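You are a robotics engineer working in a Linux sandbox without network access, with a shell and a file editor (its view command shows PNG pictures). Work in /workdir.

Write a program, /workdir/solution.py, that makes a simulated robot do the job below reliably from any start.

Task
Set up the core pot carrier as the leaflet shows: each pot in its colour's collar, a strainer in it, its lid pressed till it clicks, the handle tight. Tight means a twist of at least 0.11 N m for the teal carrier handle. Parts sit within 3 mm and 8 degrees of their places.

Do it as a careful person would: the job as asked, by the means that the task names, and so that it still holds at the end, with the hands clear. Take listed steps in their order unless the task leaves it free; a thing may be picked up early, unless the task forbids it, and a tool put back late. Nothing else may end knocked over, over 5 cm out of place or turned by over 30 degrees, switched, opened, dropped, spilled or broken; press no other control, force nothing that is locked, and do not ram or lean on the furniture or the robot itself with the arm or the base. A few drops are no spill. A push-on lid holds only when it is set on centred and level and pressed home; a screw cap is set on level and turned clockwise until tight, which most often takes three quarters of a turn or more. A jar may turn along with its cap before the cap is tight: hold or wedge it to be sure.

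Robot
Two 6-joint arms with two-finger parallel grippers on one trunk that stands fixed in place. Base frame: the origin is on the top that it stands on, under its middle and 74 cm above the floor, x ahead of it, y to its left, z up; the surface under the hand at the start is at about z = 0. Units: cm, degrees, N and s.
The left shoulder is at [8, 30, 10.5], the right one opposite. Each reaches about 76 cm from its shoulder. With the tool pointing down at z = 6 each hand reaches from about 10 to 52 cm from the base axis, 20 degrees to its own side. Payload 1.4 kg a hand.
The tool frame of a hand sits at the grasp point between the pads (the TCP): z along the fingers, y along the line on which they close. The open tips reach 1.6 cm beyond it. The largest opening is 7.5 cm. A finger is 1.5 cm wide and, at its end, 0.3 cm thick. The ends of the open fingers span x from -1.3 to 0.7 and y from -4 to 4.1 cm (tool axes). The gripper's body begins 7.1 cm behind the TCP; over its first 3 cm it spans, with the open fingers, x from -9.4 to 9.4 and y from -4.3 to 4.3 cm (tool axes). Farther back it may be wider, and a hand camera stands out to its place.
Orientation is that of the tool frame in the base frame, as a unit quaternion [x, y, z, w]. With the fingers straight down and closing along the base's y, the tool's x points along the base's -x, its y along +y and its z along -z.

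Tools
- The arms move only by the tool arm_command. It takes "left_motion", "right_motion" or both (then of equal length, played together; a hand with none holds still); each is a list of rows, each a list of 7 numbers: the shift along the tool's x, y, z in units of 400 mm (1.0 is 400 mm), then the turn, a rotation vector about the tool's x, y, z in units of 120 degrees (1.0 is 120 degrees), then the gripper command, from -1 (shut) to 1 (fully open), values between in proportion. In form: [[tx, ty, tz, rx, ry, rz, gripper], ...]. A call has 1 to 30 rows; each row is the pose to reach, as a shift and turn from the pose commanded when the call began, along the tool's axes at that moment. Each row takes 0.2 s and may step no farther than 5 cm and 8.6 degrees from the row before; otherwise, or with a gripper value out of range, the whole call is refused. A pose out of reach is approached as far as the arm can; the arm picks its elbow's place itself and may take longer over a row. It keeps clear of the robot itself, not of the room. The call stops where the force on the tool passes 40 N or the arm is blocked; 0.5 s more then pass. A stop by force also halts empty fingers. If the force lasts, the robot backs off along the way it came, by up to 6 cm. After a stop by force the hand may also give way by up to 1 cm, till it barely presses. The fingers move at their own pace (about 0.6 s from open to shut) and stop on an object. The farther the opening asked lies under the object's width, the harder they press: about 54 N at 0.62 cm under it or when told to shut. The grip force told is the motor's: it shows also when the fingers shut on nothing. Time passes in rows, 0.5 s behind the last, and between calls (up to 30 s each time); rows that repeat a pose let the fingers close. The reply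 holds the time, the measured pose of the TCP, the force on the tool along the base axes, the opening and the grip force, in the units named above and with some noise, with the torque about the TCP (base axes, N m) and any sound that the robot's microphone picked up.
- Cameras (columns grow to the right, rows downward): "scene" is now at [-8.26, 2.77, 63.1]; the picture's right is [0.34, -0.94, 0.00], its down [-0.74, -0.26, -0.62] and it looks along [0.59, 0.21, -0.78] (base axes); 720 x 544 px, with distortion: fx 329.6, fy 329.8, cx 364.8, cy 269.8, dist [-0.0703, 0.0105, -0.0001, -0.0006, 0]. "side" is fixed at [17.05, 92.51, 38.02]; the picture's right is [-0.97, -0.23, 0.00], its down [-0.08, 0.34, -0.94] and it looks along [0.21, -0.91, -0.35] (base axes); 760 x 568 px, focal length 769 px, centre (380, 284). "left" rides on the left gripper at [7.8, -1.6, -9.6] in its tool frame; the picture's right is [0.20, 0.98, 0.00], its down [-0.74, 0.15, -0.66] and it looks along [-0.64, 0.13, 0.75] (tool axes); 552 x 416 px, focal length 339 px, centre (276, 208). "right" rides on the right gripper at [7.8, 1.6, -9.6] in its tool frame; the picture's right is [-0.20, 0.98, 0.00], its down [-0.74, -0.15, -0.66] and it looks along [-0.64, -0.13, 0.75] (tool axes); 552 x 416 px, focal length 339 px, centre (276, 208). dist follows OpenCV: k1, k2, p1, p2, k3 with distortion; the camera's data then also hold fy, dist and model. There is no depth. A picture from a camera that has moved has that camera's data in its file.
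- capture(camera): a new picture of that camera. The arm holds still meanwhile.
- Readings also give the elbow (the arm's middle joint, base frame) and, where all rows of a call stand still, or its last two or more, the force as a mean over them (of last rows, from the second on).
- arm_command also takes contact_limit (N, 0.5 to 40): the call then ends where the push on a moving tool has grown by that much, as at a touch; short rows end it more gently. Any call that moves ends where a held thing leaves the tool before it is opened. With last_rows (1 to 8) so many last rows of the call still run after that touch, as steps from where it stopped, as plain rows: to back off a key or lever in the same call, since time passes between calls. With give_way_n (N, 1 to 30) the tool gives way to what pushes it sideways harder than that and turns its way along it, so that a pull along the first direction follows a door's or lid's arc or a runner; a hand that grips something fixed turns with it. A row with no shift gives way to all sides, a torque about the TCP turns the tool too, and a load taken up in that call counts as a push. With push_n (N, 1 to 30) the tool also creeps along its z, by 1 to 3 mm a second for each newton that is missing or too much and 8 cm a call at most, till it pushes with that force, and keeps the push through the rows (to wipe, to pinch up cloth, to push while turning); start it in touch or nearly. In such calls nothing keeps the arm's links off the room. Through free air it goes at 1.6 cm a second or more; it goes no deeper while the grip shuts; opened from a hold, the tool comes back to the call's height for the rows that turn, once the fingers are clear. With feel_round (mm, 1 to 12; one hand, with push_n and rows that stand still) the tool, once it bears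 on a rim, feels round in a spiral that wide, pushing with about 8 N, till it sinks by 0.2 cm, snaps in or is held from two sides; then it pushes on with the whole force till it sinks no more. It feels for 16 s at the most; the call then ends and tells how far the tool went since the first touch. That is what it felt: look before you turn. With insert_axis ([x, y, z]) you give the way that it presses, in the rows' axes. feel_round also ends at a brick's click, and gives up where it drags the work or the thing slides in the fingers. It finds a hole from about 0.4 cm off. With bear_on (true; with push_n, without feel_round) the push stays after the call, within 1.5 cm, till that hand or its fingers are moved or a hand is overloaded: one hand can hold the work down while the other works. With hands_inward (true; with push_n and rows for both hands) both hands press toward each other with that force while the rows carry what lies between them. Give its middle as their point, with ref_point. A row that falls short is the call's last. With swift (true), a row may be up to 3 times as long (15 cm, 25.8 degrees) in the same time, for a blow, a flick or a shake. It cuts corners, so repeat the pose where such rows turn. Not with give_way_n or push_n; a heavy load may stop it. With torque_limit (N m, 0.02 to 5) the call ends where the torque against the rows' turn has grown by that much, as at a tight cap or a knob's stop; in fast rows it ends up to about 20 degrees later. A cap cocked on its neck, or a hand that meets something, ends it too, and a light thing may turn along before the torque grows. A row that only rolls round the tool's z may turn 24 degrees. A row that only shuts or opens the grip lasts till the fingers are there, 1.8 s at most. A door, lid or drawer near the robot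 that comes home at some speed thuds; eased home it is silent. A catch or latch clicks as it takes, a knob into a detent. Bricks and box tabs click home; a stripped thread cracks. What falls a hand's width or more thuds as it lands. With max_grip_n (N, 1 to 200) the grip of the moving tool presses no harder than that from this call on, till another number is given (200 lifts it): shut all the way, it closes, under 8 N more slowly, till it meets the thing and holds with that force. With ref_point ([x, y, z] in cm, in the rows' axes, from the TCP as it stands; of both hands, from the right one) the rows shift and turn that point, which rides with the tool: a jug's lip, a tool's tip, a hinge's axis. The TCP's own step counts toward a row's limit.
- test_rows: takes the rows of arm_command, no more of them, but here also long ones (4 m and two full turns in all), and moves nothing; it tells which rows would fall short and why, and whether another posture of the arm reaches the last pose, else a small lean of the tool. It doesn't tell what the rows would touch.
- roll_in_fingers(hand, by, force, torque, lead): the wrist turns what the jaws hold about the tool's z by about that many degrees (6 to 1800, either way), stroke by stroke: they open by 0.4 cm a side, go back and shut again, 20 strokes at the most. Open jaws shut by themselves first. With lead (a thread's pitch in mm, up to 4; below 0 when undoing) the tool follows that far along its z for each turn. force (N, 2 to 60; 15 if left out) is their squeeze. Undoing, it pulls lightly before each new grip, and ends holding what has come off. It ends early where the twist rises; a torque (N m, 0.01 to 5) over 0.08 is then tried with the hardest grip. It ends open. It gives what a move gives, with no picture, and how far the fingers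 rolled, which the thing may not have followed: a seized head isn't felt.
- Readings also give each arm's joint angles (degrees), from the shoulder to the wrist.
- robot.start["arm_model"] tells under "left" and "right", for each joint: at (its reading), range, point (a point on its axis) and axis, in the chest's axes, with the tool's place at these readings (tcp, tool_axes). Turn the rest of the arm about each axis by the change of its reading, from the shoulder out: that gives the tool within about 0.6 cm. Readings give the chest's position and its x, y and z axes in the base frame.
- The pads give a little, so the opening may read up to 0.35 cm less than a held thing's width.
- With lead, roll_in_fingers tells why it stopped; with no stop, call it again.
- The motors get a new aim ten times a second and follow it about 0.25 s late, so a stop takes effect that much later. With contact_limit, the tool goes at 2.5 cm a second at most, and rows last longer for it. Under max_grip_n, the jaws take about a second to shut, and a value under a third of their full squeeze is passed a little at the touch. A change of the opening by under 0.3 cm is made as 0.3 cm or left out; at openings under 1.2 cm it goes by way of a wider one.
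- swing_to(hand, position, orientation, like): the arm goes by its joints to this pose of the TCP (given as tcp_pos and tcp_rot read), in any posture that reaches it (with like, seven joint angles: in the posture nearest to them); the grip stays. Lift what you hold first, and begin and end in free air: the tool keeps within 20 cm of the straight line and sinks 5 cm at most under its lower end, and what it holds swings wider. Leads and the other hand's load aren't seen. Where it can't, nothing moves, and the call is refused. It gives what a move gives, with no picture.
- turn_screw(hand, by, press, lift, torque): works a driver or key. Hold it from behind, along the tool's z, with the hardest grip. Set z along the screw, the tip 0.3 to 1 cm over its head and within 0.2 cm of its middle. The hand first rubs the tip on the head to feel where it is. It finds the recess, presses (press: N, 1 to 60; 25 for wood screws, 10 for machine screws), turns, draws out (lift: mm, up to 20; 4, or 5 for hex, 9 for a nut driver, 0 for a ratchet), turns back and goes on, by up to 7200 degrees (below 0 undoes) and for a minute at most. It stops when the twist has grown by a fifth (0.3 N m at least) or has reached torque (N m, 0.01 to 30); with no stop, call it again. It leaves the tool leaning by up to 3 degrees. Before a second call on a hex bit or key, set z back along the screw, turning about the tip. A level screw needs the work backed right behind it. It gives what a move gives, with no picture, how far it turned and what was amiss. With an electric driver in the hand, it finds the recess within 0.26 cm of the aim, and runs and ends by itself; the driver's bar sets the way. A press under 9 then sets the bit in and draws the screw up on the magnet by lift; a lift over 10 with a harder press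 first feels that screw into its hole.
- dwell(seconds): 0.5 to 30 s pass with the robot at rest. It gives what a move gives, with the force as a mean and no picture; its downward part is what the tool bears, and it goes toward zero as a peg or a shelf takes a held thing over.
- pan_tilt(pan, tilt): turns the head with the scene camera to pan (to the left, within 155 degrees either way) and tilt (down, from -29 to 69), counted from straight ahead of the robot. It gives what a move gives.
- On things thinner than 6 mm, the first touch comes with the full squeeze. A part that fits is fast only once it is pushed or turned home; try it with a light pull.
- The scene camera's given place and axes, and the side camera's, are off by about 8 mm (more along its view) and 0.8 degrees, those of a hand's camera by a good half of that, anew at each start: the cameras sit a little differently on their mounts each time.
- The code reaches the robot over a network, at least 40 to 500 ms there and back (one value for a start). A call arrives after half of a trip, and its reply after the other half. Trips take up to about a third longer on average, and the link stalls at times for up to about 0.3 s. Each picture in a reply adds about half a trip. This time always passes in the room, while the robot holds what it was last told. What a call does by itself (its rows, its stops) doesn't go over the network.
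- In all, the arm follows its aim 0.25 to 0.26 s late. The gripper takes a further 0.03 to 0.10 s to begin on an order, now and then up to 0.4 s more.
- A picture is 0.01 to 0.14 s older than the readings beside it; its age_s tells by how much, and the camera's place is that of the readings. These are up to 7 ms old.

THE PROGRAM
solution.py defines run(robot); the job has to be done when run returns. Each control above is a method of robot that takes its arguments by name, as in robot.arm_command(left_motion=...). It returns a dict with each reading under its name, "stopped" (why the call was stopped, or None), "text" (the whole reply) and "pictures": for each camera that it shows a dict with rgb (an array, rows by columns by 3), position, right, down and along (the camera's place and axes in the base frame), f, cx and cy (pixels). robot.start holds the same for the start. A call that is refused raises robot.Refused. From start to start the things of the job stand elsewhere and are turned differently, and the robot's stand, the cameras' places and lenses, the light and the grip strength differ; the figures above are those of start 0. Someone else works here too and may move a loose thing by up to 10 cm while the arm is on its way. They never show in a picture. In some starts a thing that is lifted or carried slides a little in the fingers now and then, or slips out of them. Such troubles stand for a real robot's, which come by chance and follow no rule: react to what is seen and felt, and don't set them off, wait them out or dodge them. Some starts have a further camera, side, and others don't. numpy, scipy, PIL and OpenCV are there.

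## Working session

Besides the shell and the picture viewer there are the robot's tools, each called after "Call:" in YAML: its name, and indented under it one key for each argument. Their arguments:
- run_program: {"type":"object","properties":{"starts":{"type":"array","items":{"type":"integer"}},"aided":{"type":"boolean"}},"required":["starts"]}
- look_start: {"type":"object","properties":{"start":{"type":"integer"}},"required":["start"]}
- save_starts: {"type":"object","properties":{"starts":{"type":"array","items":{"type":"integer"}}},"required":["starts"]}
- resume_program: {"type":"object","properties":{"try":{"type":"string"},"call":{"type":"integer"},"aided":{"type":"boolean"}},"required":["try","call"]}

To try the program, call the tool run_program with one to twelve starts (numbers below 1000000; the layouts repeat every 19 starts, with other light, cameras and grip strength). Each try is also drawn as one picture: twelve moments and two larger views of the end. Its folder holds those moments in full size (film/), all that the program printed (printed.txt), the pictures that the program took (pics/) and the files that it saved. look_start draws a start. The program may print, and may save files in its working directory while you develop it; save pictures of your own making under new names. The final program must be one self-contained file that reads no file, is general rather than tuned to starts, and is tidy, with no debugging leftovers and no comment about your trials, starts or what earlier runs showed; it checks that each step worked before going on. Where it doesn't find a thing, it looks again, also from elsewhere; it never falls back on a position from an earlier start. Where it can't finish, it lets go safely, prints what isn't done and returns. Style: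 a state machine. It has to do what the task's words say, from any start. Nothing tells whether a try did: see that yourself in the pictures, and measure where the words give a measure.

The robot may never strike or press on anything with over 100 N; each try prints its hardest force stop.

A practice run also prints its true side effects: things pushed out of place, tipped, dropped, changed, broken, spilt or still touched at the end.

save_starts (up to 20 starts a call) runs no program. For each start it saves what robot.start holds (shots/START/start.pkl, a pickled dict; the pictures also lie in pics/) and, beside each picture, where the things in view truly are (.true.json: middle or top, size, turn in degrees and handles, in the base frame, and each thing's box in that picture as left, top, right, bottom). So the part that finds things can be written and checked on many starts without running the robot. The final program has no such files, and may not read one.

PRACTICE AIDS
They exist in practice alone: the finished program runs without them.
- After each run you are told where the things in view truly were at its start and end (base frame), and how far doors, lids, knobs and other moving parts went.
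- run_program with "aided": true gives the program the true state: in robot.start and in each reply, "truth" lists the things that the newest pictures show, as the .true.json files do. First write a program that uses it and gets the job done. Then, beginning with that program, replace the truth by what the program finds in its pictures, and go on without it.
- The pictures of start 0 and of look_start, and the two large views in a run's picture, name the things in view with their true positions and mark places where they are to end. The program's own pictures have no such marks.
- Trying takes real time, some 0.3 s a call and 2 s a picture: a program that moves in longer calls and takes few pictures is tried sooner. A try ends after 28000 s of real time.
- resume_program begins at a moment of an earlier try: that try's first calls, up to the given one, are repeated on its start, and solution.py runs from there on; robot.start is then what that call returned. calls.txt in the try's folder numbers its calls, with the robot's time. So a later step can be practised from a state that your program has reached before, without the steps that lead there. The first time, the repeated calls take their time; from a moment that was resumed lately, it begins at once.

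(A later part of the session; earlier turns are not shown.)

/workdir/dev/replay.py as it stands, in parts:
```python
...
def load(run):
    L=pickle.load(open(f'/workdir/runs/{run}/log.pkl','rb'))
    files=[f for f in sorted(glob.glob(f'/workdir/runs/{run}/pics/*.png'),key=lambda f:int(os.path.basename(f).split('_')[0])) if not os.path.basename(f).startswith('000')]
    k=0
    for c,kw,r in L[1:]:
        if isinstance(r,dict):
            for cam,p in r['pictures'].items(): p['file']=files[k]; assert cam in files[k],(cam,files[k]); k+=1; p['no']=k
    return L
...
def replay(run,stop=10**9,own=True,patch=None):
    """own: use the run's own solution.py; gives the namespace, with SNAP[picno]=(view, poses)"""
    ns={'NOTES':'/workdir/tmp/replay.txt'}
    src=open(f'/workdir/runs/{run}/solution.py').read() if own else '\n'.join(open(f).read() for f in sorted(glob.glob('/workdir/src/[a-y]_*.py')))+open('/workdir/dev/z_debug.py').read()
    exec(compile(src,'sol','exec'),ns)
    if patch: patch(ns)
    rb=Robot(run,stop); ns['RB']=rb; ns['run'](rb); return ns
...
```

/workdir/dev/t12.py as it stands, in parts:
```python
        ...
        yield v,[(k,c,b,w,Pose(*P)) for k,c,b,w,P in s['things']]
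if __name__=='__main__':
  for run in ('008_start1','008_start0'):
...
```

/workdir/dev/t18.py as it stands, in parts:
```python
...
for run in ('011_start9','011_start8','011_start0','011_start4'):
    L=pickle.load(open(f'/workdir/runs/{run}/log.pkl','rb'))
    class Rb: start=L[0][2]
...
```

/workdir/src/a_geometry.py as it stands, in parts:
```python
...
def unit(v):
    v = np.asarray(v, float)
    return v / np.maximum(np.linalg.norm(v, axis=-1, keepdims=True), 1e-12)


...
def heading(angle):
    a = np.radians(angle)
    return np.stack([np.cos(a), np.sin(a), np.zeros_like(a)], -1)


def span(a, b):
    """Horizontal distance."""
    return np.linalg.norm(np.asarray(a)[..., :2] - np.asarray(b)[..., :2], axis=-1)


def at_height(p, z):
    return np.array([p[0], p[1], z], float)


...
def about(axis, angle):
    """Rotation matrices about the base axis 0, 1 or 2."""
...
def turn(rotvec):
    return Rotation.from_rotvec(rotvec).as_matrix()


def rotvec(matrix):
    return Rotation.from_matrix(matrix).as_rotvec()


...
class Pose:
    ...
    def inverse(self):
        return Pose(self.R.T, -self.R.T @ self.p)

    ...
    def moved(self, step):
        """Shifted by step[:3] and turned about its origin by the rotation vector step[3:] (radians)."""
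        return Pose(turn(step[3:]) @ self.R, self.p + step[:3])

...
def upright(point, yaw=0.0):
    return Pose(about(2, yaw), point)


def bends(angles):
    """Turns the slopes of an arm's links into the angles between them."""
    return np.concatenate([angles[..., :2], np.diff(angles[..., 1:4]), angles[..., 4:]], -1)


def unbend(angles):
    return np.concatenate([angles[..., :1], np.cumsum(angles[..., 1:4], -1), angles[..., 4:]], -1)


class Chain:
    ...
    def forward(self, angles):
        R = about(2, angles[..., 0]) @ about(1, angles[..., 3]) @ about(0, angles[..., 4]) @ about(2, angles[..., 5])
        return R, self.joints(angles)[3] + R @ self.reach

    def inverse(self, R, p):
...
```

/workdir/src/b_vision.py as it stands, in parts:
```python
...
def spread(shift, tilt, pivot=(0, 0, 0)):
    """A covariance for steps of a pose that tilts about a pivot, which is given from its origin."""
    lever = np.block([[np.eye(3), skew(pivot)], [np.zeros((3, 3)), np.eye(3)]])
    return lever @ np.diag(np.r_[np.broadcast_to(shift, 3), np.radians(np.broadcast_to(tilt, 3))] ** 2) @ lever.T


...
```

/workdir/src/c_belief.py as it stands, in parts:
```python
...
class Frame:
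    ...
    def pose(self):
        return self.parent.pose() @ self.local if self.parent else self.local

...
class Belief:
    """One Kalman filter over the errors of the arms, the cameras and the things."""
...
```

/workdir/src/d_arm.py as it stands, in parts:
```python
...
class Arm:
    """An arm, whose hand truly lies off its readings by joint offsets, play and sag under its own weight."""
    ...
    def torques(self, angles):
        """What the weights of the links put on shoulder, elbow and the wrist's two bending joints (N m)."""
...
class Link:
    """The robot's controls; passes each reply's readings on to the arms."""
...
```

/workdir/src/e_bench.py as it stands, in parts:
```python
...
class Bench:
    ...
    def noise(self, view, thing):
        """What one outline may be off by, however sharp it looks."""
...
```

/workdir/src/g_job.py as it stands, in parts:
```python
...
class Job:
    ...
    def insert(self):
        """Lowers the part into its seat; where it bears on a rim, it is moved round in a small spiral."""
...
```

```bash
cd /workdir && cat > dev/brief.sh <<'E'
#!/bin/bash
# states in brief
grep -E "^[A-Z]|REFUSED|cpu|snap|click|thud|crack|stop|Error" $1/notes.txt | awk '{ if ($1 ~ /^(GRASP|CARRY|ALIGN|INSERT|RELEASE|CHECK|SEIZE|SCREW|REGRIP|CALIBRATE|PRESS)$/) printf "%s ", tolower(substr($1,1,3)); else if ($1=="CHOOSE") printf ""; else if ($0 ~ /snap/) printf "SNAP%s ", $1; else if ($1=="APPROACH") {sub(/ take .*/,""); printf "\n%s | ", $0} else printf "%s | ", substr($0,1,'${2:-125}') }' | sed 's/\(scr reg sei \)\+/strokes /g; s/APPROACH //'; echo
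E
dev/brief.sh runs/015_start13; dev/brief.sh runs/015_start2;  dev/brief.sh runs/015_start8
```

```text
SURVEY t0 None |    cpu 3.0 | cal cal cal cal cal cal 
t48 yellow pot right -> yellow cost 1.2 | gra car ali ins rel che 
t78 purple pot left -> purple cost 1.2 | gra car ali ins rel che 
t108 blue pot right -> blue cost 1.3 | gra car   #69 t126.1 arm r n9 [ 50.77 -18.92   7.29] F [-6.2 -0.2 -2.5] Tz -0.13 w 1.18 g 0.1 stopped in row 1 (right hand): the held | RECOVER t126 blue pot | SEARCH t128 blue pot | EXAMINE t130 blue pot | 
t134 orange pot right -> orange cost 1.4 | gra car ali ins rel che 
t165 red pot right -> red cost 1.6 | gra car ali ins rel che 
t191 green pot right -> green cost 3.1 | gra car ali ins rel che EXAMINE t220 blue pot | EXAMINE t224 blue pot | EXAMINE t228 blue pot | EXAMINE t232 blue pot | EXAMINE t238 blue pot | EXAMINE t242 blue pot | EXAMINE t246 blue pot | EXAMINE t252 blue pot | EXAMINE t256 blue pot | EXAMINE t260 blue pot | EXAMINE t266 blue pot | EXAMINE t270 blue pot | EXAMINE t274 blue pot | EXAMINE t279 blue pot | EXAMINE t283 blue pot | FINISH t287 blue pot | END t291 | 
SURVEY t0 None | cal cal cal cal cal cal 
t38 yellow pot left -> yellow cost 1.5 | gra car ali ins rel che 
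t63 blue pot right -> blue cost 1.3 | gra car ali ins rel che 
t88 purple pot left -> purple cost 1.2 | gra car ali ins rel che 
t110 orange pot left -> orange cost 1.3 | gra car ali ins rel che SEARCH t130 red pot | 
t132 red pot right -> red cost 1.5 | gra car ali ins rel che 
t155 green pot right -> green cost 2.7 | gra car ali ins rel che 
t176 strainer left -> yellow cost 1.1 | gra car ali ins rel che 
t202 strainer left -> orange cost 0.8 | gra car ali ins rel che 
t222 strainer right -> [ 33.  -34.4   0. ] cost 2.2 | gra SET_DOWN t236 strainer | 
t245 strainer right -> green cost 0.7 | gra car ali ins rel che 
t267 strainer left -> red cost 0.9 | gra car ali ins rel che 
t289 strainer right -> [ 34.6 -21.2   0. ] cost 3.1 | gra SET_DOWN t302 strainer | 
t311 strainer right -> blue cost 0.7 | gra car ali ins rel che 
t330 strainer right -> purple cost 2.0 | gra car ali ins rel che EXAMINE t349 lid | 
t349 lid right -> yellow cost 1.0 | gra car ali ins rel che pre SNAP#311 
t384 lid right -> orange cost 1.1 | gra car ali ins car ali ins rel che pre SNAP#354 
t433 lid right -> green cost 0.9 | gra car ali ins rel che pre SNAP#382 
t466 lid right -> red cost 1.1 | gra car ali ins rel che 
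t488 lid right -> red cost 1.1 | 
t490 lid right -> red cost 1.1 | 
t492 lid right -> red cost 1.1 | 
t493 lid right -> red cost 1.1 | 
t494 lid right -> red cost 1.1 | 
t496 lid right -> red cost 1.1 | 
t497 lid right -> red cost 1.1 | 
t498 lid right -> red cost 1.1 | 
t500 lid right -> red cost 1.1 | 
t501 lid right -> red cost 1.1 | 
t502 lid right -> red cost 1.1 | 
t504 lid right -> red cost 1.1 | 
t505 lid right -> red cost 1.1 | 
t506 lid right -> red cost 1.1 | 
t508 lid right -> red cost 1.1 | 
t509 lid right -> red cost 1.1 | FINISH t510 lid | END t514 | 
SURVEY t0 None |    cpu 3.1 | cal cal cal cal cal cal 
t41 blue pot right -> blue cost 1.2 | gra car ali ins rel che 
t60 red pot right -> red cost 1.3 | gra car ali ins rel che 
t81 green pot right -> green cost 1.1 | gra car ali ins rel che 
t102 yellow pot right -> yellow cost 1.2 | gra car ali ins rel che 
t123 purple pot right -> purple cost 1.4 | gra car ali ins rel che 
t146 orange pot right -> orange cost 1.6 | gra car ali ins rel che 
t169 strainer right -> green cost 0.8 | gra car ali ins rel che 
t190 strainer right -> yellow cost 0.8 | gra car ali ins rel che 
t210 strainer right -> blue cost 0.8 | gra car   #181 t222.7 arm r n10 [ 34.54 -35.59  12.11] F [-0.3 -1.2  0.2] Tz 0.0 w 0.0 g 14.6 stopped in row 6 (right hand): the held | RECOVER t223 strainer | SEARCH t224 strainer | EXAMINE t226 strainer | 
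t229 strainer right -> blue cost 0.8 | gra car ali ins rel che 
t250 strainer right -> orange cost 1.1 | gra car ali ins rel che 
t273 strainer right -> purple cost 1.4 | gra car ali ins rel che 
t294 strainer right -> red cost 3.2 | gra car ali ins rel che 
t320 lid right -> green cost 1.0 | gra car ali ins rel che 
t341 lid right -> green cost 1.2 | gra car ali ins car ali ins car ali ins car ali ins car PUT_AWAY t382 lid | SET_DOWN t382 lid | 
t390 lid right -> green cost 1.0 | gra car ali ins rel che pre SNAP#360 
t421 lid right -> yellow cost 1.2 | gra car ali ins rel che pre SNAP#385 
t448 lid right -> blue cost 1.0 | gra car ali ins rel che pre SNAP#414 
t483 lid right -> orange cost 0.9 | gra car ali ins rel che pre SNAP#440 
t512 lid right -> purple cost 1.1 | gra car ali ins rel che pre SNAP#463 
t540 lid right -> red cost 1.4 | gra car ali ins rel che pre SNAP#491 EXAMINE t575 handle | 
t579 handle right -> [ 39.6  -26.32   1.32] cost 7.9 | gra SET_DOWN t589 handle | 
t599 handle right -> [ 37.4 -26.4   0. ] cost 3.5 | gra SET_DOWN t608 handle | 
t620 handle right -> centre cost 2.1 | gra car ali ins car ali ins car ali ins car ali ins rel strokes scr   #659 t911.9 arm r n25 [ 21.63 -23.54   8.55] F [-1.1  0.6 -0.7] Tz -0.03 w 2.48 g 31.4 stopped in row 25 (right hand): the  | TIGHTEN t912 centre handle | reg sei scr   #667 t925.1 arm r n24 [ 21.95 -23.89   8.56] F [ 1.8  1.4 -0.5] Tz 0.0 w 2.48 g 32.0 stopped in row 2 (right hand): the tor | TIGHTEN t925 centre handle | reg che VERIFY t931 centre handle | FINISH t940 centre handle | END t944 | 
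```

```bash
cd /workdir && awk '/^APPROACH t490/,/^PRESS t525/' runs/015_start0/notes.txt | grep -v "red pot\|disc sup" | cut -c1-190 | tail -32; awk '/^APPROACH t694/,/^APPROACH t701/' runs/015_start0/notes.txt | cut -c1-250; awk '/^SEIZE t98/,/^END/' runs/015_start0/notes.txt | grep -v " lid " | cut -c1-330
```

```text
  #356 pic 137 left
      ok  lid sup 0.95/46 chi 0 step [ 0.01  0.01 -0.01] [ 0.4 -0.  -0. ] at [33.66  9.01  4.53] tilt 0.1 loc [-0.12  0.01  2.14] miss [ 0.09 -0.06]
  #357 t510.5 arm l n2 [33.05  9.28  6.62] F [ 1.2 -1.2  0.3] Tz 0.0 w 3.72 g 14.5   
  #358 pic 138 left
      ok  lid sup 0.95/46 chi 0 step [ 0.01  0.   -0.01] [ 0.2 -0.1 -0. ] at [33.61  9.09  4.54] tilt 0.1 loc [-0.12  0.01  2.14] miss [0.05 0.02]
INSERT t510 lid
  #359 t512.3 arm l n3 [33.44  9.06  6.4 ] F [ 0.6 -0.1  4. ] Tz 0.01 w 3.72 g 14.6   
  #360 pic 139 left
      ok  lid sup 0.99/46 chi 0 step [ 0.02  0.   -0.01] [ 0.2 -0.2  0. ] at [34.05  8.83  4.39] tilt 1.2 loc [-0.12  0.01  2.13] miss [ 0.54 -0.16]
  #361 t514.8 arm l n6 [33.01  9.25  9.19] F [ 0.2  0.5 -1.4] Tz 0.0 w 3.72 g 14.6   
CARRY t515 lid
  #362 t515.9 arm l n2 [33.01  9.25  9.19] F [ 0.2  0.4 -0.6] Tz -0.03 w 3.72 g 14.6   
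  #363 pic 140 left
      ok  lid sup 0.98/46 chi 0 step [ 0.07 -0.01 -0.05] [ 0.1 -0.4 -0. ] at [33.56  9.1   7.11] tilt 0.4 loc [-0.12  0.01  2.13] miss [0.05 0.12]
ALIGN t516 lid
  #364 t517.9 arm l n3 [33.    9.12  7.62] F [0.1 1.  0.3] Tz -0.01 w 3.72 g 14.4   
  #365 pic 141 left
      ok  lid sup 0.98/46 chi 0 step [ 0.08 -0.01 -0.06] [ 0.1 -0.3  0. ] at [33.58  8.93  5.59] tilt 0.5 loc [-0.13  0.02  2.13] miss [ 0.07 -0.05]
  #366 t519.7 arm l n3 [32.98  9.27  6.75] F [0.2 0.1 0.8] Tz 0.01 w 3.72 g 14.5   
  #367 pic 142 left
      ok  lid sup 0.95/46 chi 0 step [ 0.    0.01 -0.01] [0.3 0.  0. ] at [33.51  8.98  4.71] tilt 0.3 loc [-0.12  0.02  2.13] miss [-0.   -0.01]
INSERT t520 lid
  #368 t521.8 arm l n4 [33.21  9.33  6.45] F [ 2.1 -1.   5.8] Tz 0.03 w 3.72 g 14.3   
  #369 pic 143 left
      ok  lid sup 0.94/46 chi 0 step [ 0.01  0.   -0.  ] [ 0.2 -0.1  0. ] at [33.76  9.11  4.43] tilt 0.6 loc [-0.12  0.02  2.13] miss [0.24 0.11]
RELEASE t522 lid
  #370 t523.6 arm l n2 [33.08  9.34  5.91] F [-0.1 -1.1  0.4] Tz -0.03 w 4.42 g 0.1   
  #371 t525.2 arm l n4 [33.22  9.36  9.95] F [-3.9  2.2 -2.6] Tz 0.0 w 4.42 g 0.0   
CHECK t525 red lid
  #372 pic 144 left
      ok  red lid sup 0.87/77 chi 1 step [ 0.05 -0.07  0.13] [0.2 0.4 0. ] at [33.54  8.96  3.89] tilt 0.5 loc [5.67 0.05 3.91]
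PRESS t525 red lid
APPROACH t694 handle right -> [17.8  4.8  0. ] cost 3.6 take [ 67. -31. 107. 150.   4.   7.] lean 30 leave [ 43.  30. 125. 192. -59.  76.]
  #497 t697.8 arm r n6 [ 14.71 -11.18   6.71] F [-2.1 -1.  -2.2] Tz -0.04 w 4.44 g 0.0   
  #498 pic 185 right
      ok  handle sup 0.86/125 chi 9 step [-0.05 -0.54  0.08] [-0.3  0.6 -0.2] at [18.11 -5.34  1.91] tilt 90.2
GRASP t698 handle
  #499 t699.8 arm r n5 [ 14.57 -11.48   3.05] F [ 1.   1.  -2.4] Tz 0.03 w 4.44 g 0.0   right hand out of reach, approached as far as the arm can: row 4 (row 4: the arm would meet the robot's body; short by 0.3 cm and 0.0 degrees)
RECOVER t700 handle
  #500 t701.4 arm r n4 [ 14.61 -11.53   5.84] F [-0.2  0.5 -1. ] Tz -0.03 w 4.44 g 0.1   
CHOOSE t701 handle
APPROACH t701 handle right -> [17.8  4.8  0. ] cost 3.8 take [ 67. -32. 106. 150.   4.   7.] lean 30 leave [ 43.  30. 125. 192. -59.  76.]
SEIZE t982 centre handle
  #606 pic 208 left
      ok  disc sup 0.88/135 chi 0 step [-0.   -0.01  0.01] [ 0.  -0.  -0.1] at [35.74 14.09 -0.02] tilt 0.0
      ok  centre handle sup 0.90/126 chi 1 step [ 0.01  0.03 -0.11] [-0. -0. -0.] at [35.77 14.13  1.28] tilt 0.3 loc [-0.03  0.    1.3 ]
  #607 t984.3 arm l n2 [35.68 14.08  8.58] F [-0.9 -0.3 -0.4] Tz 0.02 w 3.96 g 0.0   
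  #608 t986.0 arm l n2 [35.76 14.05  8.72] F [-0.6  0.4 -0.4] Tz 0.02 w 2.45 g 30.4   
SCREW t986 centre handle
  #609 t995.0 arm l n25 [35.66 14.06  8.66] F [-1.1  2.3  0.5] Tz -0.12 w 2.47 g 31.6 stopped in row 24 (left hand): the torque grew by the amount asked; the commanded pose is now the measured one  stopped in row 24 (left hand): the torque grew by the amount asked; the commanded pose is now the measured one
TIGHTEN t995 centre handle
  #610 t996.4 arm l n3 [35.67 14.03  8.54] F [ 0.4 -0.9  9.8] Tz 0.13 w 2.47 g 32.3   
  #611 t997.9 arm l n4 [35.7  14.11  8.57] F [ 1.1 -1.8  8.3] Tz 0.21 w 2.47 g 32.0   
  #612 t999.5 arm l n4 [35.7  14.08  8.57] F [-0.7 -1.4  8.5] Tz 0.37 w 2.47 g 32.4   
REGRIP t1000 centre handle
  #613 t1000.7 arm l n2 [35.74 14.15  8.66] F [-1.2  0.5  0.7] Tz -0.02 w 2.47 g 32.2   
  #614 t1002.0 arm l n2 [35.76 14.12  8.67] F [ 0.2 -0.6  0.5] Tz -0.04 w 3.96 g 0.1   
  #615 t1003.6 arm l n4 [35.8  13.95 12.58] F [-0.1  0.4 -1. ] Tz -0.01 w 3.96 g 0.1   
CHECK t1004 centre handle
  #616 pic 209 left
      ok  disc sup 0.85/142 chi 1 step [-0.05 -0.11  0.08] [-0.1 -0.   0.9] at [35.68 14.   -0.02] tilt 0.0
      ok  centre handle sup 0.94/101 chi 1 step [-0.01 -0.06 -0.17] [ 0.2 -0.2 -0. ] at [35.67 13.98  1.29] tilt 0.3 loc [-0.03  0.    1.31]
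CHOOSE t1004 centre handle
VERIFY t1004 centre handle
  #617 t1008.3 arm l n16 [26.8  17.15 15.02] F [ 4.2 -3.   2.3] Tz -0.06 w 7.46 g 0.1   
  #618 pic 210 left
      ok  centre handle sup 0.89/142 chi 1 step [ 0.12 -0.05 -0.19] [-0.1  0.2  0. ] at [35.75 14.05  1.27] tilt 0.3 loc [-0.03  0.    1.29]
CHOOSE t1008 centre handle
FINISH t1008 centre handle
  #619 t1013.3 arm l n18 [14.53 56.66 19.92] F [3.6 1.7 1. ] Tz 0.0 w 7.46 g 0.1   
END t1013
```

```bash
cd /workdir && cat > dev/ins.py <<'E'
import sys,re
kind=sys.argv[1]
for run in sys.argv[2:]:
    L=open(f'/workdir/runs/{run}/notes.txt').read().split('\n'); last=None
    num=lambda s:[float(x) for x in re.findall(r'-?\d+\.?\d*',s)]
    for i,l in enumerate(L):
        if 'miss' in l: last=l
        if l.startswith('INSERT') and kind in l:
            j=i+1; out=[]
            g=lambda l:'z%.2f tilt%s m%s'%(num(l.split(' at ')[1])[2],l.split('tilt')[1].split()[0],l.split('miss')[1].strip().replace(' ',',').replace(',,',',').replace('[,','['))
            while not L[j][:1].isupper():
                if ' arm ' in L[j]: out.append('F%.0f'%num(L[j].split(' F ')[1])[2]+'(%s)'%L[j].split()[4])
                if 'miss' in L[j]: out.append(g(L[j]))
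                j+=1
            nxt=L[j].split()[0][:3]
            if nxt=='REL' and kind!='handle':
                k=j
                while not(L[k].startswith('CHECK')): k+=1
                k+=1; c=[]
                while not L[k][:1].isupper():
                    if kind+' sup' in L[k] and 'loc' in L[k]: c.append('%s z%.2f t%s'%(L[k].split()[0],num(L[k].split(' at ')[1])[2],L[k].split('tilt')[1].split()[0]))
                    k+=1
                nxt+=' '+' '.join(c[-1:])
            print(run[4:],l.split()[1],g(last),'->',' '.join(out),nxt)
E
python dev/ins.py lid 015_start0 015_start2 015_start8;  python dev/ins.py handle 015_start0 015_start8; python dev/ins.py pot 015_start0 015_start2 015_start8 015_start13
```

```text
start0 t430 z4.54 tilt0.0 m[0.04,-0.04] -> F6(n3) z4.43 tilt0.2 m[0.04,0.02] REL ok z3.86 t0.7
start0 t469 z4.62 tilt0.4 m[0.,,0.07] -> F4(n3) z4.43 tilt0.5 m[0.18,0.02] REL ok z3.82 t0.4
start0 t510 z4.54 tilt0.1 m[0.05,0.02] -> F4(n3) z4.39 tilt1.2 m[0.54,-0.16] F-1(n6) CAR
start0 t520 z4.71 tilt0.3 m[-0.,,-0.01] -> F6(n4) z4.43 tilt0.6 m[0.24,0.11] REL ok z3.89 t0.5
start0 t553 z4.58 tilt0.2 m[-0.03,0.01] -> F4(n3) z4.40 tilt1.3 m[0.53,-0.3,] F-1(n6) CAR
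start0 t565 z4.48 tilt0.2 m[0.02,-0.05] -> F1(n3) z3.98 tilt0.3 m[0.14,-0.09] REL ok z3.82 t0.2
start0 t607 z4.57 tilt0.1 m[0.04,0.01] -> F4(n3) z4.38 tilt1.8 m[0.32,-0.44] F-1(n6) CAR
start0 t617 z4.71 tilt0.2 m[0.,,-0.07] -> F1(n4) z3.93 tilt0.1 m[0.08,-0.04] REL ok z3.90 t0.5
start0 t658 z4.60 tilt0.1 m[-0.,,0.01] -> F5(n3) z4.47 tilt2.9 m[0.21,0.19] REL ok z3.94 t0.9
start2 t366 z4.57 tilt0.2 m[-0.07,0.,] -> F5(n3) z4.44 tilt1.2 m[0.22,0.15] REL ok z3.92 t0.5
start2 t402 z4.70 tilt0.3 m[-0.07,0.06] -> F6(n4) F-2(n6) CAR
start2 t411 z4.69 tilt0.3 m[0.06,-0.03] -> F1(n4) z3.92 tilt0.4 m[0.05,-0.02] REL ok z3.90 t0.4
start2 t447 z4.72 tilt0.2 m[-0.04,-0.02] -> F4(n4) z4.42 tilt1.2 m[0.29,0.18] REL ok z3.88 t0.2
start2 t482 z4.75 tilt0.3 m[-0.03,0.03] -> F5(n4) z4.35 tilt1.5 m[0.13,0.08] REL ok z4.13 t32.5
start8 t335 z4.70 tilt0.1 m[-0.01,0.02] -> F3(n4) z4.29 tilt13.0 m[0.09,-0.08] REL ok z4.20 t18.4
start8 t357 z4.61 tilt0.4 m[0.11,-0.06] -> F4(n3) F-1(n5) CAR
start8 t364 z4.62 tilt0.2 m[-0.04,-0.04] -> F4(n3) z4.53 tilt2.6 m[0.6,0.23] F-0(n6) CAR
start8 t371 z4.61 tilt0.4 m[-0.02,-0.02] -> F5(n3) z4.49 tilt1.7 m[0.39,0.13] F-1(n6) CAR
start8 t379 z4.60 tilt0.2 m[-0.02,-0.07] -> F6(n3) z4.51 tilt1.0 m[0.42,0.07] F-1(n6) CAR
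start8 t406 z4.64 tilt0.4 m[-0.,,-0.01] -> F3(n3) z3.94 tilt0.2 m[0.04,-0.07] REL ok z3.93 t0.4
start8 t434 z4.63 tilt0.1 m[0.04,-0.02] -> F5(n3) z4.09 tilt6.0 m[0.07,0.05] REL ok z3.83 t0.5
start8 t467 z4.53 tilt0.1 m[0.03,-0.03] -> F2(n3) z3.90 tilt0.1 m[0.08,-0.02] REL ok z3.89 t0.5
start8 t499 z4.60 tilt0.1 m[0.01,-0.07] -> F1(n3) z3.86 tilt0.1 m[0.01,-0.08] REL ok z3.84 t0.7
start8 t527 z4.64 tilt0.1 m[-0.05,0.03] -> F2(n3) z3.87 tilt0.1 m[0.03,0.03] REL ok z3.80 t0.3
start8 t558 z4.59 tilt0.1 m[0.12,-0.03] -> F8(n3) z4.38 tilt5.8 m[0.09,0.31] REL ok z3.89 t0.3
start0 t750 z2.40 tilt0.2 m[-0.01,0.02] -> F1(n4) z1.71 tilt0.1 m[0.07,0.07] REL
start8 t642 z2.34 tilt0.2 m[0.07,-0.1,] -> F5(n3) F6(n11) F-1(n7) CAR
start8 t657 z2.37 tilt0.1 m[0.08,-0.17] -> F4(n3) F5(n11) F-4(n7) CAR
start8 t671 z2.40 tilt0.2 m[0.16,-0.18] -> F7(n4) F6(n11) F-1(n7) CAR
start8 t685 z2.35 tilt0.1 m[0.08,-0.03] -> F4(n3) F3(n11) z1.88 tilt0.3 m[0.01,0.03] REL
start0 t63 z2.59 tilt0.1 m[-0.04,-0.05] -> F-0(n5) z1.36 tilt0.1 m[0.08,-0.05] REL ok z1.22 t0.8
start0 t87 z2.37 tilt0.4 m[-0.01,0.03] -> F1(n4) z1.43 tilt0.2 m[0.14,-0.05] REL ok z1.28 t0.8
start0 t112 z2.54 tilt0.2 m[-0.02,-0.03] -> F1(n5) z1.31 tilt0.3 m[0.18,-0.04] REL ok z1.23 t0.8
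start0 t134 z2.63 tilt0.2 m[-0.02,0.05] -> F1(n5) z1.39 tilt0.2 m[0.06,0.03] REL ok z1.21 t0.7
start0 t162 z2.53 tilt0.2 m[0.06,-0.03] -> F1(n5) z1.44 tilt0.1 m[0.15,0.09] REL ok z1.25 t0.3
start0 t220 z2.54 tilt0.1 m[-0.02,0.03] -> F5(n5) F1(n11) z1.53 tilt0.3 m[0.27,-0.07] REL ok z1.18 t1.0
start2 t58 z2.61 tilt0.0 m[-0.05,0.05] -> F0(n5) z1.42 tilt0.0 m[-0.01,0.02] REL ok z1.26 t0.3
start2 t84 z2.55 tilt0.1 m[-0.16,-0.11] -> F1(n5) z1.31 tilt0.3 m[0.02,-0.,] REL ok z1.26 t0.1
start2 t105 z2.75 tilt0.6 m[0.02,-0.,] -> F0(n5) z1.45 tilt0.3 m[-0.05,0.03] REL ok z1.28 t0.3
start2 t125 z2.60 tilt0.2 m[-0.03,0.06] -> F0(n5) z1.36 tilt0.1 m[-0.,,-0.05] REL ok z1.27 t0.3
start2 t151 z2.64 tilt0.2 m[0.01,0.05] -> F1(n5) z1.41 tilt0.2 m[0.02,-0.01] REL ok z1.29 t0.4
start2 t172 z2.47 tilt0.3 m[-0.04,0.01] -> F1(n4) z1.44 tilt0.2 m[0.08,0.02] REL ok z1.30 t0.3
start8 t55 z2.63 tilt0.4 m[-0.06,0.02] -> F2(n5) z1.35 tilt0.4 m[-0.01,-0.03] REL ok z1.25 t0.3
start8 t76 z2.46 tilt0.1 m[0.04,-0.01] -> F2(n4) z1.33 tilt0.3 m[-0.02,-0.02] REL ok z1.24 t0.6
start8 t97 z2.44 tilt0.1 m[-0.05,-0.03] -> F1(n4) z1.30 tilt0.2 m[0.08,-0.02] REL ok z1.24 t0.7
start8 t118 z2.50 tilt0.1 m[-0.01,-0.07] -> F0(n5) z1.34 tilt0.2 m[0.08,-0.01] REL ok z1.24 t0.5
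start8 t141 z2.50 tilt0.2 m[-0.05,0.09] -> F3(n5) z1.39 tilt0.3 m[0.01,-0.01] REL ok z1.23 t0.3
start8 t164 z2.44 tilt0.1 m[0.01,-0.03] -> F2(n4) z1.26 tilt0.2 m[0.09,0.02] REL ok z1.30 t0.2
start13 t71 z2.40 tilt0.2 m[-0.1,-0.04] -> F-0(n4) z1.55 tilt0.4 m[0.03,0.04] REL ok z1.27 t0.4
start13 t101 z2.53 tilt0.4 m[-0.06,0.02] -> F-2(n5) z1.38 tilt0.2 m[0.01,-0.03] REL ok z1.27 t0.6
start13 t158 z2.43 tilt0.2 m[-0.06,0.02] -> F2(n4) z1.21 tilt0.5 m[0.18,0.1,] REL ok z1.23 t0.4
start13 t184 z2.71 tilt0.1 m[-0.02,-0.02] -> F2(n5) z1.32 tilt0.1 m[0.01,-0.04] REL ok z1.27 t0.6
start13 t214 z2.39 tilt0.2 m[-0.02,-0.02] -> F2(n4) z1.29 tilt0.3 m[0.05,0.03] REL ok z1.32 t0.3
```

```bash
cd /workdir/dev && cat > data.py <<'E'
# python data.py RUN -> runs/RUN/meas.pkl : accepted fits in camera frames, with readings and truth
import sys; sys.path.insert(0,'/workdir/dev')
from replay import *
run=sys.argv[1]; out=[]; hist={'left':[],'right':[]}
def patch(ns):
    ab=ns['Belief'].absorb; np_=ns['Arm'].note
    def note(self,reply):
        np_(self,reply); hist[self.side].append(self.angles.copy())
    ns['Arm'].note=note
    def absorb(self,frame,camera,fit,noise):
        arm=camera.parent
        if isinstance(arm,ns['Arm']):
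            c=camera.pose(); Q=block_diag(c.R.T,c.R.T); rel=c.inverse()@fit.pose; rb=ns['RB']
            kind='tips' if frame is arm else frame.kind
            out.append(dict(call=rb.k,side=arm.side,angles=arm.angles.copy(),nh=len(hist[arm.side]),kind=kind,colour=getattr(frame,'colour',None),
                state='tips' if frame is arm else 'held' if frame.parent is arm else 'seated' if frame.parent else 'loose',R=rel.R,p=rel.p,info=Q@fit.information@Q.T,noise=Q@noise@Q.T,
                believed=(frame.pose().R,frame.pose().p),truth=rb.last.get('truth'),force=arm.force.copy(),pressed=arm.pressed is not None,held=bool(arm.held),sup=fit.support,count=fit.count,chi=fit.surprise,errors=arm.errors.copy()))
        ab(self,frame,camera,fit,noise)
    ns['Belief'].absorb=absorb
replay(run,patch=patch); pickle.dump((out,hist),open(f'/workdir/runs/{run}/meas.pkl','wb')); print(len(out),open('/workdir/tmp/replay.txt').read()[-100:]); print(out[5]['truth'][:2])
E
(python data.py 015_start0 & python data.py 015_start8; wait) 2>&1 | cut -c1-700; (python data.py 015_start2 & python data.py 015_start13; wait) 2>&1 | cut -c1-60
```

```text
565 andle
  #619 t1013.3 arm l n18 [14.53 56.66 19.92] F [3.6 1.7 1. ] Tz 0.0 w 7.46 g 0.1   
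END t1013

[{'name': 'carrier disc', 'centre': [36.9, 13.8, 1.1], 'size': [16.4, 16.4, 2.2], 'yaw': 153.0, 'tilt': 0, 'foot_top_z': [0.0, 2.2]}, {'name': 'red core pot', 'centre': [37.8, -11.0, 1.9], 'size': [3.2, 3.2, 3.0], 'yaw': -90.0, 'tilt': 0, 'foot_top_z': [0.4, 3.4]}]
660   #677 t943.5 arm r n13 [ 14.47 -56.58  19.84] F [-0.1  2.8 -2.8] Tz -0.06 w 7.41 g 0.0   
END t944

[{'name': 'carrier disc', 'centre': [21.1, -23.9, 1.1], 'size': [16.4, 16.4, 2.2], 'yaw': 89.0, 'tilt': 0, 'foot_top_z': [0.0, 2.2]}, {'name': 'red core pot', 'centre': [32.8, -46.0, 1.9], 'size': [3.2, 3.2, 3.0], 'yaw': -90.0, 'tilt': 0, 'foot_top_z': [0.4, 3.4]}]
Not done: pot (blue)
Not done: strainer (red)
Not done: strainer (orange)
Not done: strainer (yellow)
Not done: strainer (green)
Not done: strainer (blue)
Not done: strainer (purple)
Not done: lid (red)
Not done: lid (orange)
Not done: lid (yellow)
Not done: lid (green)
Not done: lid (blue)
Not done: lid (purple)
Not done: handle (centre)
226    0.   1.]
  #178 t226.7 arm l n12 [34.01 30.06 20.08] F [ 1.6 -0.1 -0.

[{'name': 'carrier disc', 'centre': [39.4, -5.4, 1.1], 'size
Not done: lid (red)
Not done: lid (blue)
Not done: lid (purple)
Not done: handle (centre)
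384 
  #436 t513.8 arm r n13 [ 31.52 -41.48  19.79] F [ 3.5 -1.8 
END t514

[{'name': 'carrier disc', 'centre': [33.1, -7.2, 1.1], 'size
```

```bash
cd /workdir/dev && cat > t20.py <<'E'
# batch study of the arm's error model against the truth
import sys; sys.path.insert(0,'/workdir/dev')
from lib import *
from scipy.optimize import least_squares
def dataset(run,side):
    M,hist=pickle.load(open(f'/workdir/runs/{run}/meas.pkl','rb')); start=pickle.load(open(f'/workdir/runs/{run}/log.pkl','rb'))[0][2]
    class Rb: pass
    Rb.start=start; arm=Arm(Link.__new__(Link),side,Belief()) if 0 else Link(Rb,Belief()).arms[side=='right']
    H=bends(np.array(hist[side])); play=[np.zeros(6)]
    for d in np.diff(H,axis=0): play.append(np.clip(play[-1]+d/0.15,-1,1))
    rows=[]; disc0=None
    for m in M:
        if m['side']!=side or m['pressed'] or not m['truth']: continue
        if m['kind']=='tips': rows.append((m,None,None)); continue
        if m['kind']=='disc':
            t=[t for t in m['truth'] if 'disc' in t['name']]
            if t: rows.append((m,upright(at_height(t[0]['centre'],0),t[0]['yaw']),'disc%s%s'%(t[0]['centre'],t[0]['yaw'])))
        elif m['state']=='loose' and m['kind']!='handle':
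            ts=[t for t in m['truth'] if (m['kind'] in t['name'].split()[-1]) and span(t['centre'],m['believed'][1])<3 and t['tilt']==0 and (not m['colour'] or m['colour'] in t['name'])]
            if ts and abs(ts[0]['foot_top_z'][0]-m['believed'][1][2])<0.1: rows.append((m,upright(at_height(ts[0]['centre'],m['believed'][1][2])),str(ts[0]['centre'])))
    return arm,rows,np.array(play)
PRI=dict(off=[2]*6,sag=[.5,.5,1,1],mount=[.35]*3+[.35]*3,play=[.2]*6,base=[.5]*3+[.5]*2,links=[.4]*3,reach=[.4]*3,gain=[.02]*6,quad=[.5]*6,rollsag=[3],depth=[.02]*4,f=[.01],skew=[.5]*5,load=[1]*2)
def fit(run,side,terms,verbose=False):
    arm,rows,play=dataset(run,side); rows=[r for r in rows if r[1] is not None]
    if len(rows)<15: return
    A=np.array([r[0]['angles'] for r in rows]); T=arm.torques(A); PL=play[[r[0]['nh']-1 for r in rows]]
    OR=np.array([r[1].R for r in rows]); Op=np.array([r[1].p for r in rows]); MR=np.array([r[0]['R'] for r in rows]); Mp=np.array([r[0]['p'] for r in rows])
    isdisc=np.array([r[0]['kind']=='disc' for r in rows]); kind=np.array([['disc','pot','strainer','lid'].index(r[0]['kind']) for r in rows])
    W=[]
    for r,d in zip(rows,isdisc):
        m=r[0]; info=m['info']+1e-6*np.eye(6); C=np.linalg.inv(info)+m['noise']+spread(0.03,0.3 if d else 1e-3)*1
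        if not d:
            z=m['R'][:,2]; C[3:,3:]+=np.outer(z,z)*100
        W.append(np.linalg.cholesky(np.linalg.inv((C+C.T)/2)).T)
    W=np.array(W); idx={}; n=0
    for t in terms: idx[t]=slice(n,n+len(PRI[t])); n+=len(PRI[t])
    sig=np.concatenate([PRI[t] for t in terms]); Q=bends(A); Q0=np.array([0,15,90,65,0,0.])
    R0,_=arm.chain.forward(A)
    def res(x,raw=False):
        x=x*sig; g=lambda t:x[idx[t]] if t in idx else np.zeros(len(PRI[t]))
        ch=g('off')+g('play')*PL+g('gain')*(Q-Q0)+g('quad')*(np.cos(np.radians(Q-Q0))-1); ch[:,1:5]+=(g('sag')+(0.1,0.1,0.9,2.2))*T; ch[:,5]+=g('rollsag')[0]*R0[:,2,1]*0.3
        a=A+unbend(ch); c=arm.chain; out=heading(a[:,0]); k=g('skew')
        Rb=about(2,a[:,0])@about(0,k[0]); p=c.base+Rb@np.array([c.shoulder[0],0,c.shoulder[1]]); R=Rb; q=bends(a)
        for j in range(3):
            R=R@about(1,q[:,j+1]); p=p+R[:,:,2]*(c.links[j]+g('links')[j]); R=R@about(0,k[j+1] if j<2 else 0.)@about(2,k[3] if j==2 else 0.)
        R=R@about(0,a[:,4])@about(1,k[4])@about(2,a[:,5]); p=p+R@(c.reach+g('reach'))
        b=g('base'); Tb=turn(np.radians([b[3],b[4],0])); R=Tb@R; p=(p-c.base)@Tb.T+c.base+b[:3]
        mt=arm.mount.moved(np.r_[g('mount')[:3],np.radians(g('mount')[3:])]); p=p+R@mt.p; R=R@mt.R
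        Rt=np.swapaxes(R,1,2); pp=np.einsum('nij,nj->ni',Rt,Op-p)*(1+g('depth')[kind])[:,None]; pp[:,2]*=1+g('f')[0]; RR=Rt@OR
        rot=rotvec(MR@np.swapaxes(RR,1,2))
        ax=np.cross(RR[:,:,2],MR[:,:,2]); rot=np.where(isdisc[:,None],rot,ax)
        e=np.c_[Mp-pp,rot]
        if raw: return e,pp,np.einsum('nij,nj->ni',R,e[:,:3]),np.einsum('nij,nj->ni',R,e[:,3:])
        return np.r_[np.einsum('nij,nj->ni',W,e).ravel(),x/sig]
    s=least_squares(res,np.zeros(n),loss='soft_l1',f_scale=2); e,pp,eb,rb=res(s.x,True); u=unit(pp); dep=np.sum(e[:,:3]*u,1); lat=np.linalg.norm(e[:,:3]-dep[:,None]*u,axis=1)
    rms=lambda v:np.sqrt(np.mean(np.square(v))) if len(v) else 0
    print('%s %s n%d cost %.0f | disc lat %.3f dep %.3f rot %.2f | parts lat %.3f dep %.3f'%(run[4:],side[0],len(rows),s.cost,rms(lat[isdisc]),rms(dep[isdisc]),np.degrees(rms(np.linalg.norm(e[isdisc,3:],axis=1))),rms(lat[~isdisc]),rms(dep[~isdisc])),*([t+str((s.x*sig)[idx[t]].round(3 if t in('gain','depth','f') else 2)) for t in (verbose or ())]))
    return rows,A,e,eb,rb,isdisc
CASES=(('015_start0','left'),('015_start8','right'),('015_start2','right'),('015_start2','left'),('015_start13','right'),('015_start0','right'))
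if __name__=='__main__':
    base=['off','sag','mount']
    for extra in ([],['play'],['play','base'],['play','links','reach'],['play','gain'],['play','depth','f'],['play','skew'],['play','rollsag']):
        print('==',extra)
        for run,side in CASES[:3]: fit(run,side,base+extra,extra[-2:] if len(extra)>2 else extra[-1:])
E
python t20.py
```

```text
== []
start0 l n192 cost 105611 | disc lat 0.561 dep 0.317 rot 85.59 | parts lat 1.609 dep 0.826
start8 r n245 cost 133080 | disc lat 0.787 dep 0.715 rot 80.67 | parts lat 3.288 dep 0.994
start2 r n116 cost 55981 | disc lat 0.249 dep 0.349 rot 87.73 | parts lat 0.759 dep 0.936
== ['play']
start0 l n192 cost 104579 | disc lat 0.649 dep 0.394 rot 84.92 | parts lat 1.518 dep 1.062 play[-0.7  -0.02  0.28  0.23 -0.21 -2.98]
start8 r n245 cost 132122 | disc lat 0.831 dep 0.695 rot 80.79 | parts lat 3.058 dep 0.888 play[0.93 0.02 0.02 0.09 0.64 1.01]
start2 r n116 cost 55756 | disc lat 0.344 dep 0.390 rot 86.70 | parts lat 0.859 dep 0.939 play[ 0.29  0.06 -0.    0.04 -0.2  -0.97]
== ['play', 'base']
start0 l n192 cost 101933 | disc lat 0.522 dep 0.306 rot 84.75 | parts lat 1.065 dep 0.956 base[ 1.81  0.64 -8.03 -0.88 -0.8 ]
start8 r n245 cost 130412 | disc lat 0.856 dep 0.648 rot 78.71 | parts lat 3.330 dep 1.126 base[-1.11  0.36 -8.32 -0.74 -0.54]
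start2 r n116 cost 55539 | disc lat 0.379 dep 0.398 rot 85.73 | parts lat 0.944 dep 1.040 base[ 0.36  1.04 -4.13  1.11 -3.17]
== ['play', 'links', 'reach']
start0 l n192 cost 104565 | disc lat 0.641 dep 0.405 rot 84.93 | parts lat 1.509 dep 1.069 links[ 0.3  -0.13 -0.23] reach[-0.62  0.47  0.58]
start8 r n245 cost 130315 | disc lat 1.658 dep 1.299 rot 68.66 | parts lat 6.218 dep 1.746 links[ 2.17  1.3  14.98] reach[ -0.61  -1.04 -15.52]
start2 r n116 cost 55710 | disc lat 0.339 dep 0.408 rot 86.68 | parts lat 0.871 dep 0.954 links[ 0.45 -0.49  0.37] reach[0.92 0.57 0.28]
== ['play', 'gain']
start0 l n192 cost 102870 | disc lat 0.782 dep 0.478 rot 81.76 | parts lat 2.148 dep 1.065 gain[-0.03  -0.031  0.014 -0.034 -0.176 -0.111]
start8 r n245 cost 122052 | disc lat 3.601 dep 1.280 rot 42.11 | parts lat 14.394 dep 5.251 gain[-0.044  0.722  0.077  0.03  -0.914 -0.585]
start2 r n116 cost 55518 | disc lat 0.342 dep 0.435 rot 86.48 | parts lat 1.012 dep 0.878 gain[-0.011  0.212  0.016  0.117  0.204 -0.016]
== ['play', 'depth', 'f']
start0 l n192 cost 60443 | disc lat 5.252 dep 2.873 rot 4.23 | parts lat 16.310 dep 19.990 depth[-0.924 -0.986 -0.986 -0.991] f[3.215]
start8 r n245 cost 61474 | disc lat 4.450 dep 2.562 rot 1.31 | parts lat 15.419 dep 20.786 depth[-0.94  -0.991 -0.989 -0.995] f[2.325]
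start2 r n116 cost 55705 | disc lat 0.333 dep 0.417 rot 86.73 | parts lat 0.818 dep 0.504 depth[-0.001  0.022  0.02   0.01 ] f[0.025]
== ['play', 'skew']
start0 l n192 cost 102666 | disc lat 0.815 dep 0.477 rot 81.13 | parts lat 2.331 dep 0.988 skew[-2.89  6.74  5.13 -1.37 26.57]
start8 r n245 cost 108639 | disc lat 5.236 dep 1.699 rot 13.29 | parts lat 18.902 dep 8.727 skew[-76.68 -15.98 -45.98 -46.16 -87.83]
start2 r n116 cost 55430 | disc lat 0.402 dep 0.451 rot 85.70 | parts lat 0.761 dep 0.958 skew[-0.14  0.91  1.53 -5.06 12.19]
== ['play', 'rollsag']
start0 l n192 cost 104404 | disc lat 0.716 dep 0.428 rot 83.49 | parts lat 2.026 dep 1.135 rollsag[-294.99]
start8 r n245 cost 119853 | disc lat 5.982 dep 1.646 rot 6.54 | parts lat 21.125 dep 9.358 rollsag[-61.81]
start2 r n116 cost 55691 | disc lat 0.374 dep 0.407 rot 86.07 | parts lat 0.946 dep 0.946 rollsag[-221.44]
```

```bash
cd /workdir/dev && sed -i "s/t\[0\]\['yaw'\]),'disc/t[0]['yaw']+90),'disc/" t20.py && python t20.py
```

```text
== []
start0 l n192 cost 3632 | disc lat 0.174 dep 0.079 rot 0.42 | parts lat 0.864 dep 0.682
start8 r n245 cost 5697 | disc lat 0.277 dep 0.266 rot 0.56 | parts lat 0.750 dep 0.707
start2 r n116 cost 704 | disc lat 0.096 dep 0.055 rot 0.23 | parts lat 0.271 dep 0.815
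== ['play']
start0 l n192 cost 3259 | disc lat 0.174 dep 0.080 rot 0.44 | parts lat 0.761 dep 0.712 play[-0.25 -0.03  0.05  0.04 -0.03 -0.12]
start8 r n245 cost 5259 | disc lat 0.297 dep 0.274 rot 0.71 | parts lat 0.606 dep 0.655 play[ 0.43 -0.07  0.06  0.03  0.13  0.08]
start2 r n116 cost 666 | disc lat 0.090 dep 0.055 rot 0.25 | parts lat 0.263 dep 0.813 play[-0.06 -0.01  0.02  0.04 -0.05 -0.05]
== ['play', 'base']
start0 l n192 cost 208 | disc lat 0.034 dep 0.021 rot 0.27 | parts lat 0.077 dep 0.680 base[ 1.38  0.4  -0.17 -0.2  -1.14]
start8 r n245 cost 321 | disc lat 0.047 dep 0.027 rot 0.22 | parts lat 0.093 dep 0.522 base[-1.46 -0.38  0.15 -0.1  -0.43]
start2 r n116 cost 215 | disc lat 0.044 dep 0.023 rot 0.31 | parts lat 0.101 dep 0.832 base[ 0.47 -0.16 -0.45  0.1  -1.12]
== ['play', 'links', 'reach']
start0 l n192 cost 3258 | disc lat 0.174 dep 0.078 rot 0.44 | parts lat 0.760 dep 0.713 links[-0.01 -0.02 -0.14] reach[-0.17 -0.    0.1 ]
start8 r n245 cost 5106 | disc lat 0.302 dep 0.229 rot 0.67 | parts lat 0.599 dep 0.650 links[ 0.13 -0.61  0.05] reach[ 0.18  0.18 -0.46]
start2 r n116 cost 658 | disc lat 0.089 dep 0.053 rot 0.24 | parts lat 0.260 dep 0.810 links[ 0.02 -0.1   0.68] reach[ 0.36 -0.24 -0.56]
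== ['play', 'gain']
start0 l n192 cost 1880 | disc lat 0.110 dep 0.062 rot 0.55 | parts lat 0.508 dep 0.787 gain[-0.03   0.162 -0.003 -0.022 -0.02  -0.001]
start8 r n245 cost 2666 | disc lat 0.190 dep 0.200 rot 0.78 | parts lat 0.240 dep 0.594 gain[ 0.037  0.097  0.01   0.045  0.025 -0.   ]
start2 r n116 cost 506 | disc lat 0.070 dep 0.034 rot 0.24 | parts lat 0.259 dep 0.823 gain[-0.009 -0.057 -0.003  0.006  0.019 -0.   ]
== ['play', 'depth', 'f']
start0 l n192 cost 3227 | disc lat 0.156 dep 0.070 rot 0.46 | parts lat 0.779 dep 1.031 depth[-0.007 -0.019 -0.022 -0.012] f[0.004]
start8 r n245 cost 4671 | disc lat 0.226 dep 0.175 rot 0.72 | parts lat 0.653 dep 0.531 depth[ 0.042  0.004  0.007 -0.008] f[0.029]
start2 r n116 cost 632 | disc lat 0.086 dep 0.048 rot 0.27 | parts lat 0.261 dep 0.465 depth[-0.005  0.01   0.017  0.003] f[0.001]
== ['play', 'skew']
start0 l n192 cost 3187 | disc lat 0.174 dep 0.072 rot 0.36 | parts lat 0.747 dep 0.711 skew[-0.5   0.22  0.39 -0.62  0.19]
start8 r n245 cost 5140 | disc lat 0.299 dep 0.252 rot 0.63 | parts lat 0.594 dep 0.652 skew[-0.86 -0.2   0.38 -0.56 -0.13]
start2 r n116 cost 601 | disc lat 0.083 dep 0.048 rot 0.34 | parts lat 0.250 dep 0.803 skew[-0.1  -0.56 -0.41  0.07  1.9 ]
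== ['play', 'rollsag']
start0 l n192 cost 3254 | disc lat 0.174 dep 0.080 rot 0.44 | parts lat 0.759 dep 0.713 rollsag[-7.75]
start8 r n245 cost 5221 | disc lat 0.295 dep 0.271 rot 0.77 | parts lat 0.600 dep 0.649 rollsag[-16.52]
start2 r n116 cost 665 | disc lat 0.089 dep 0.055 rot 0.24 | parts lat 0.263 dep 0.814 rollsag[-5.98]
```

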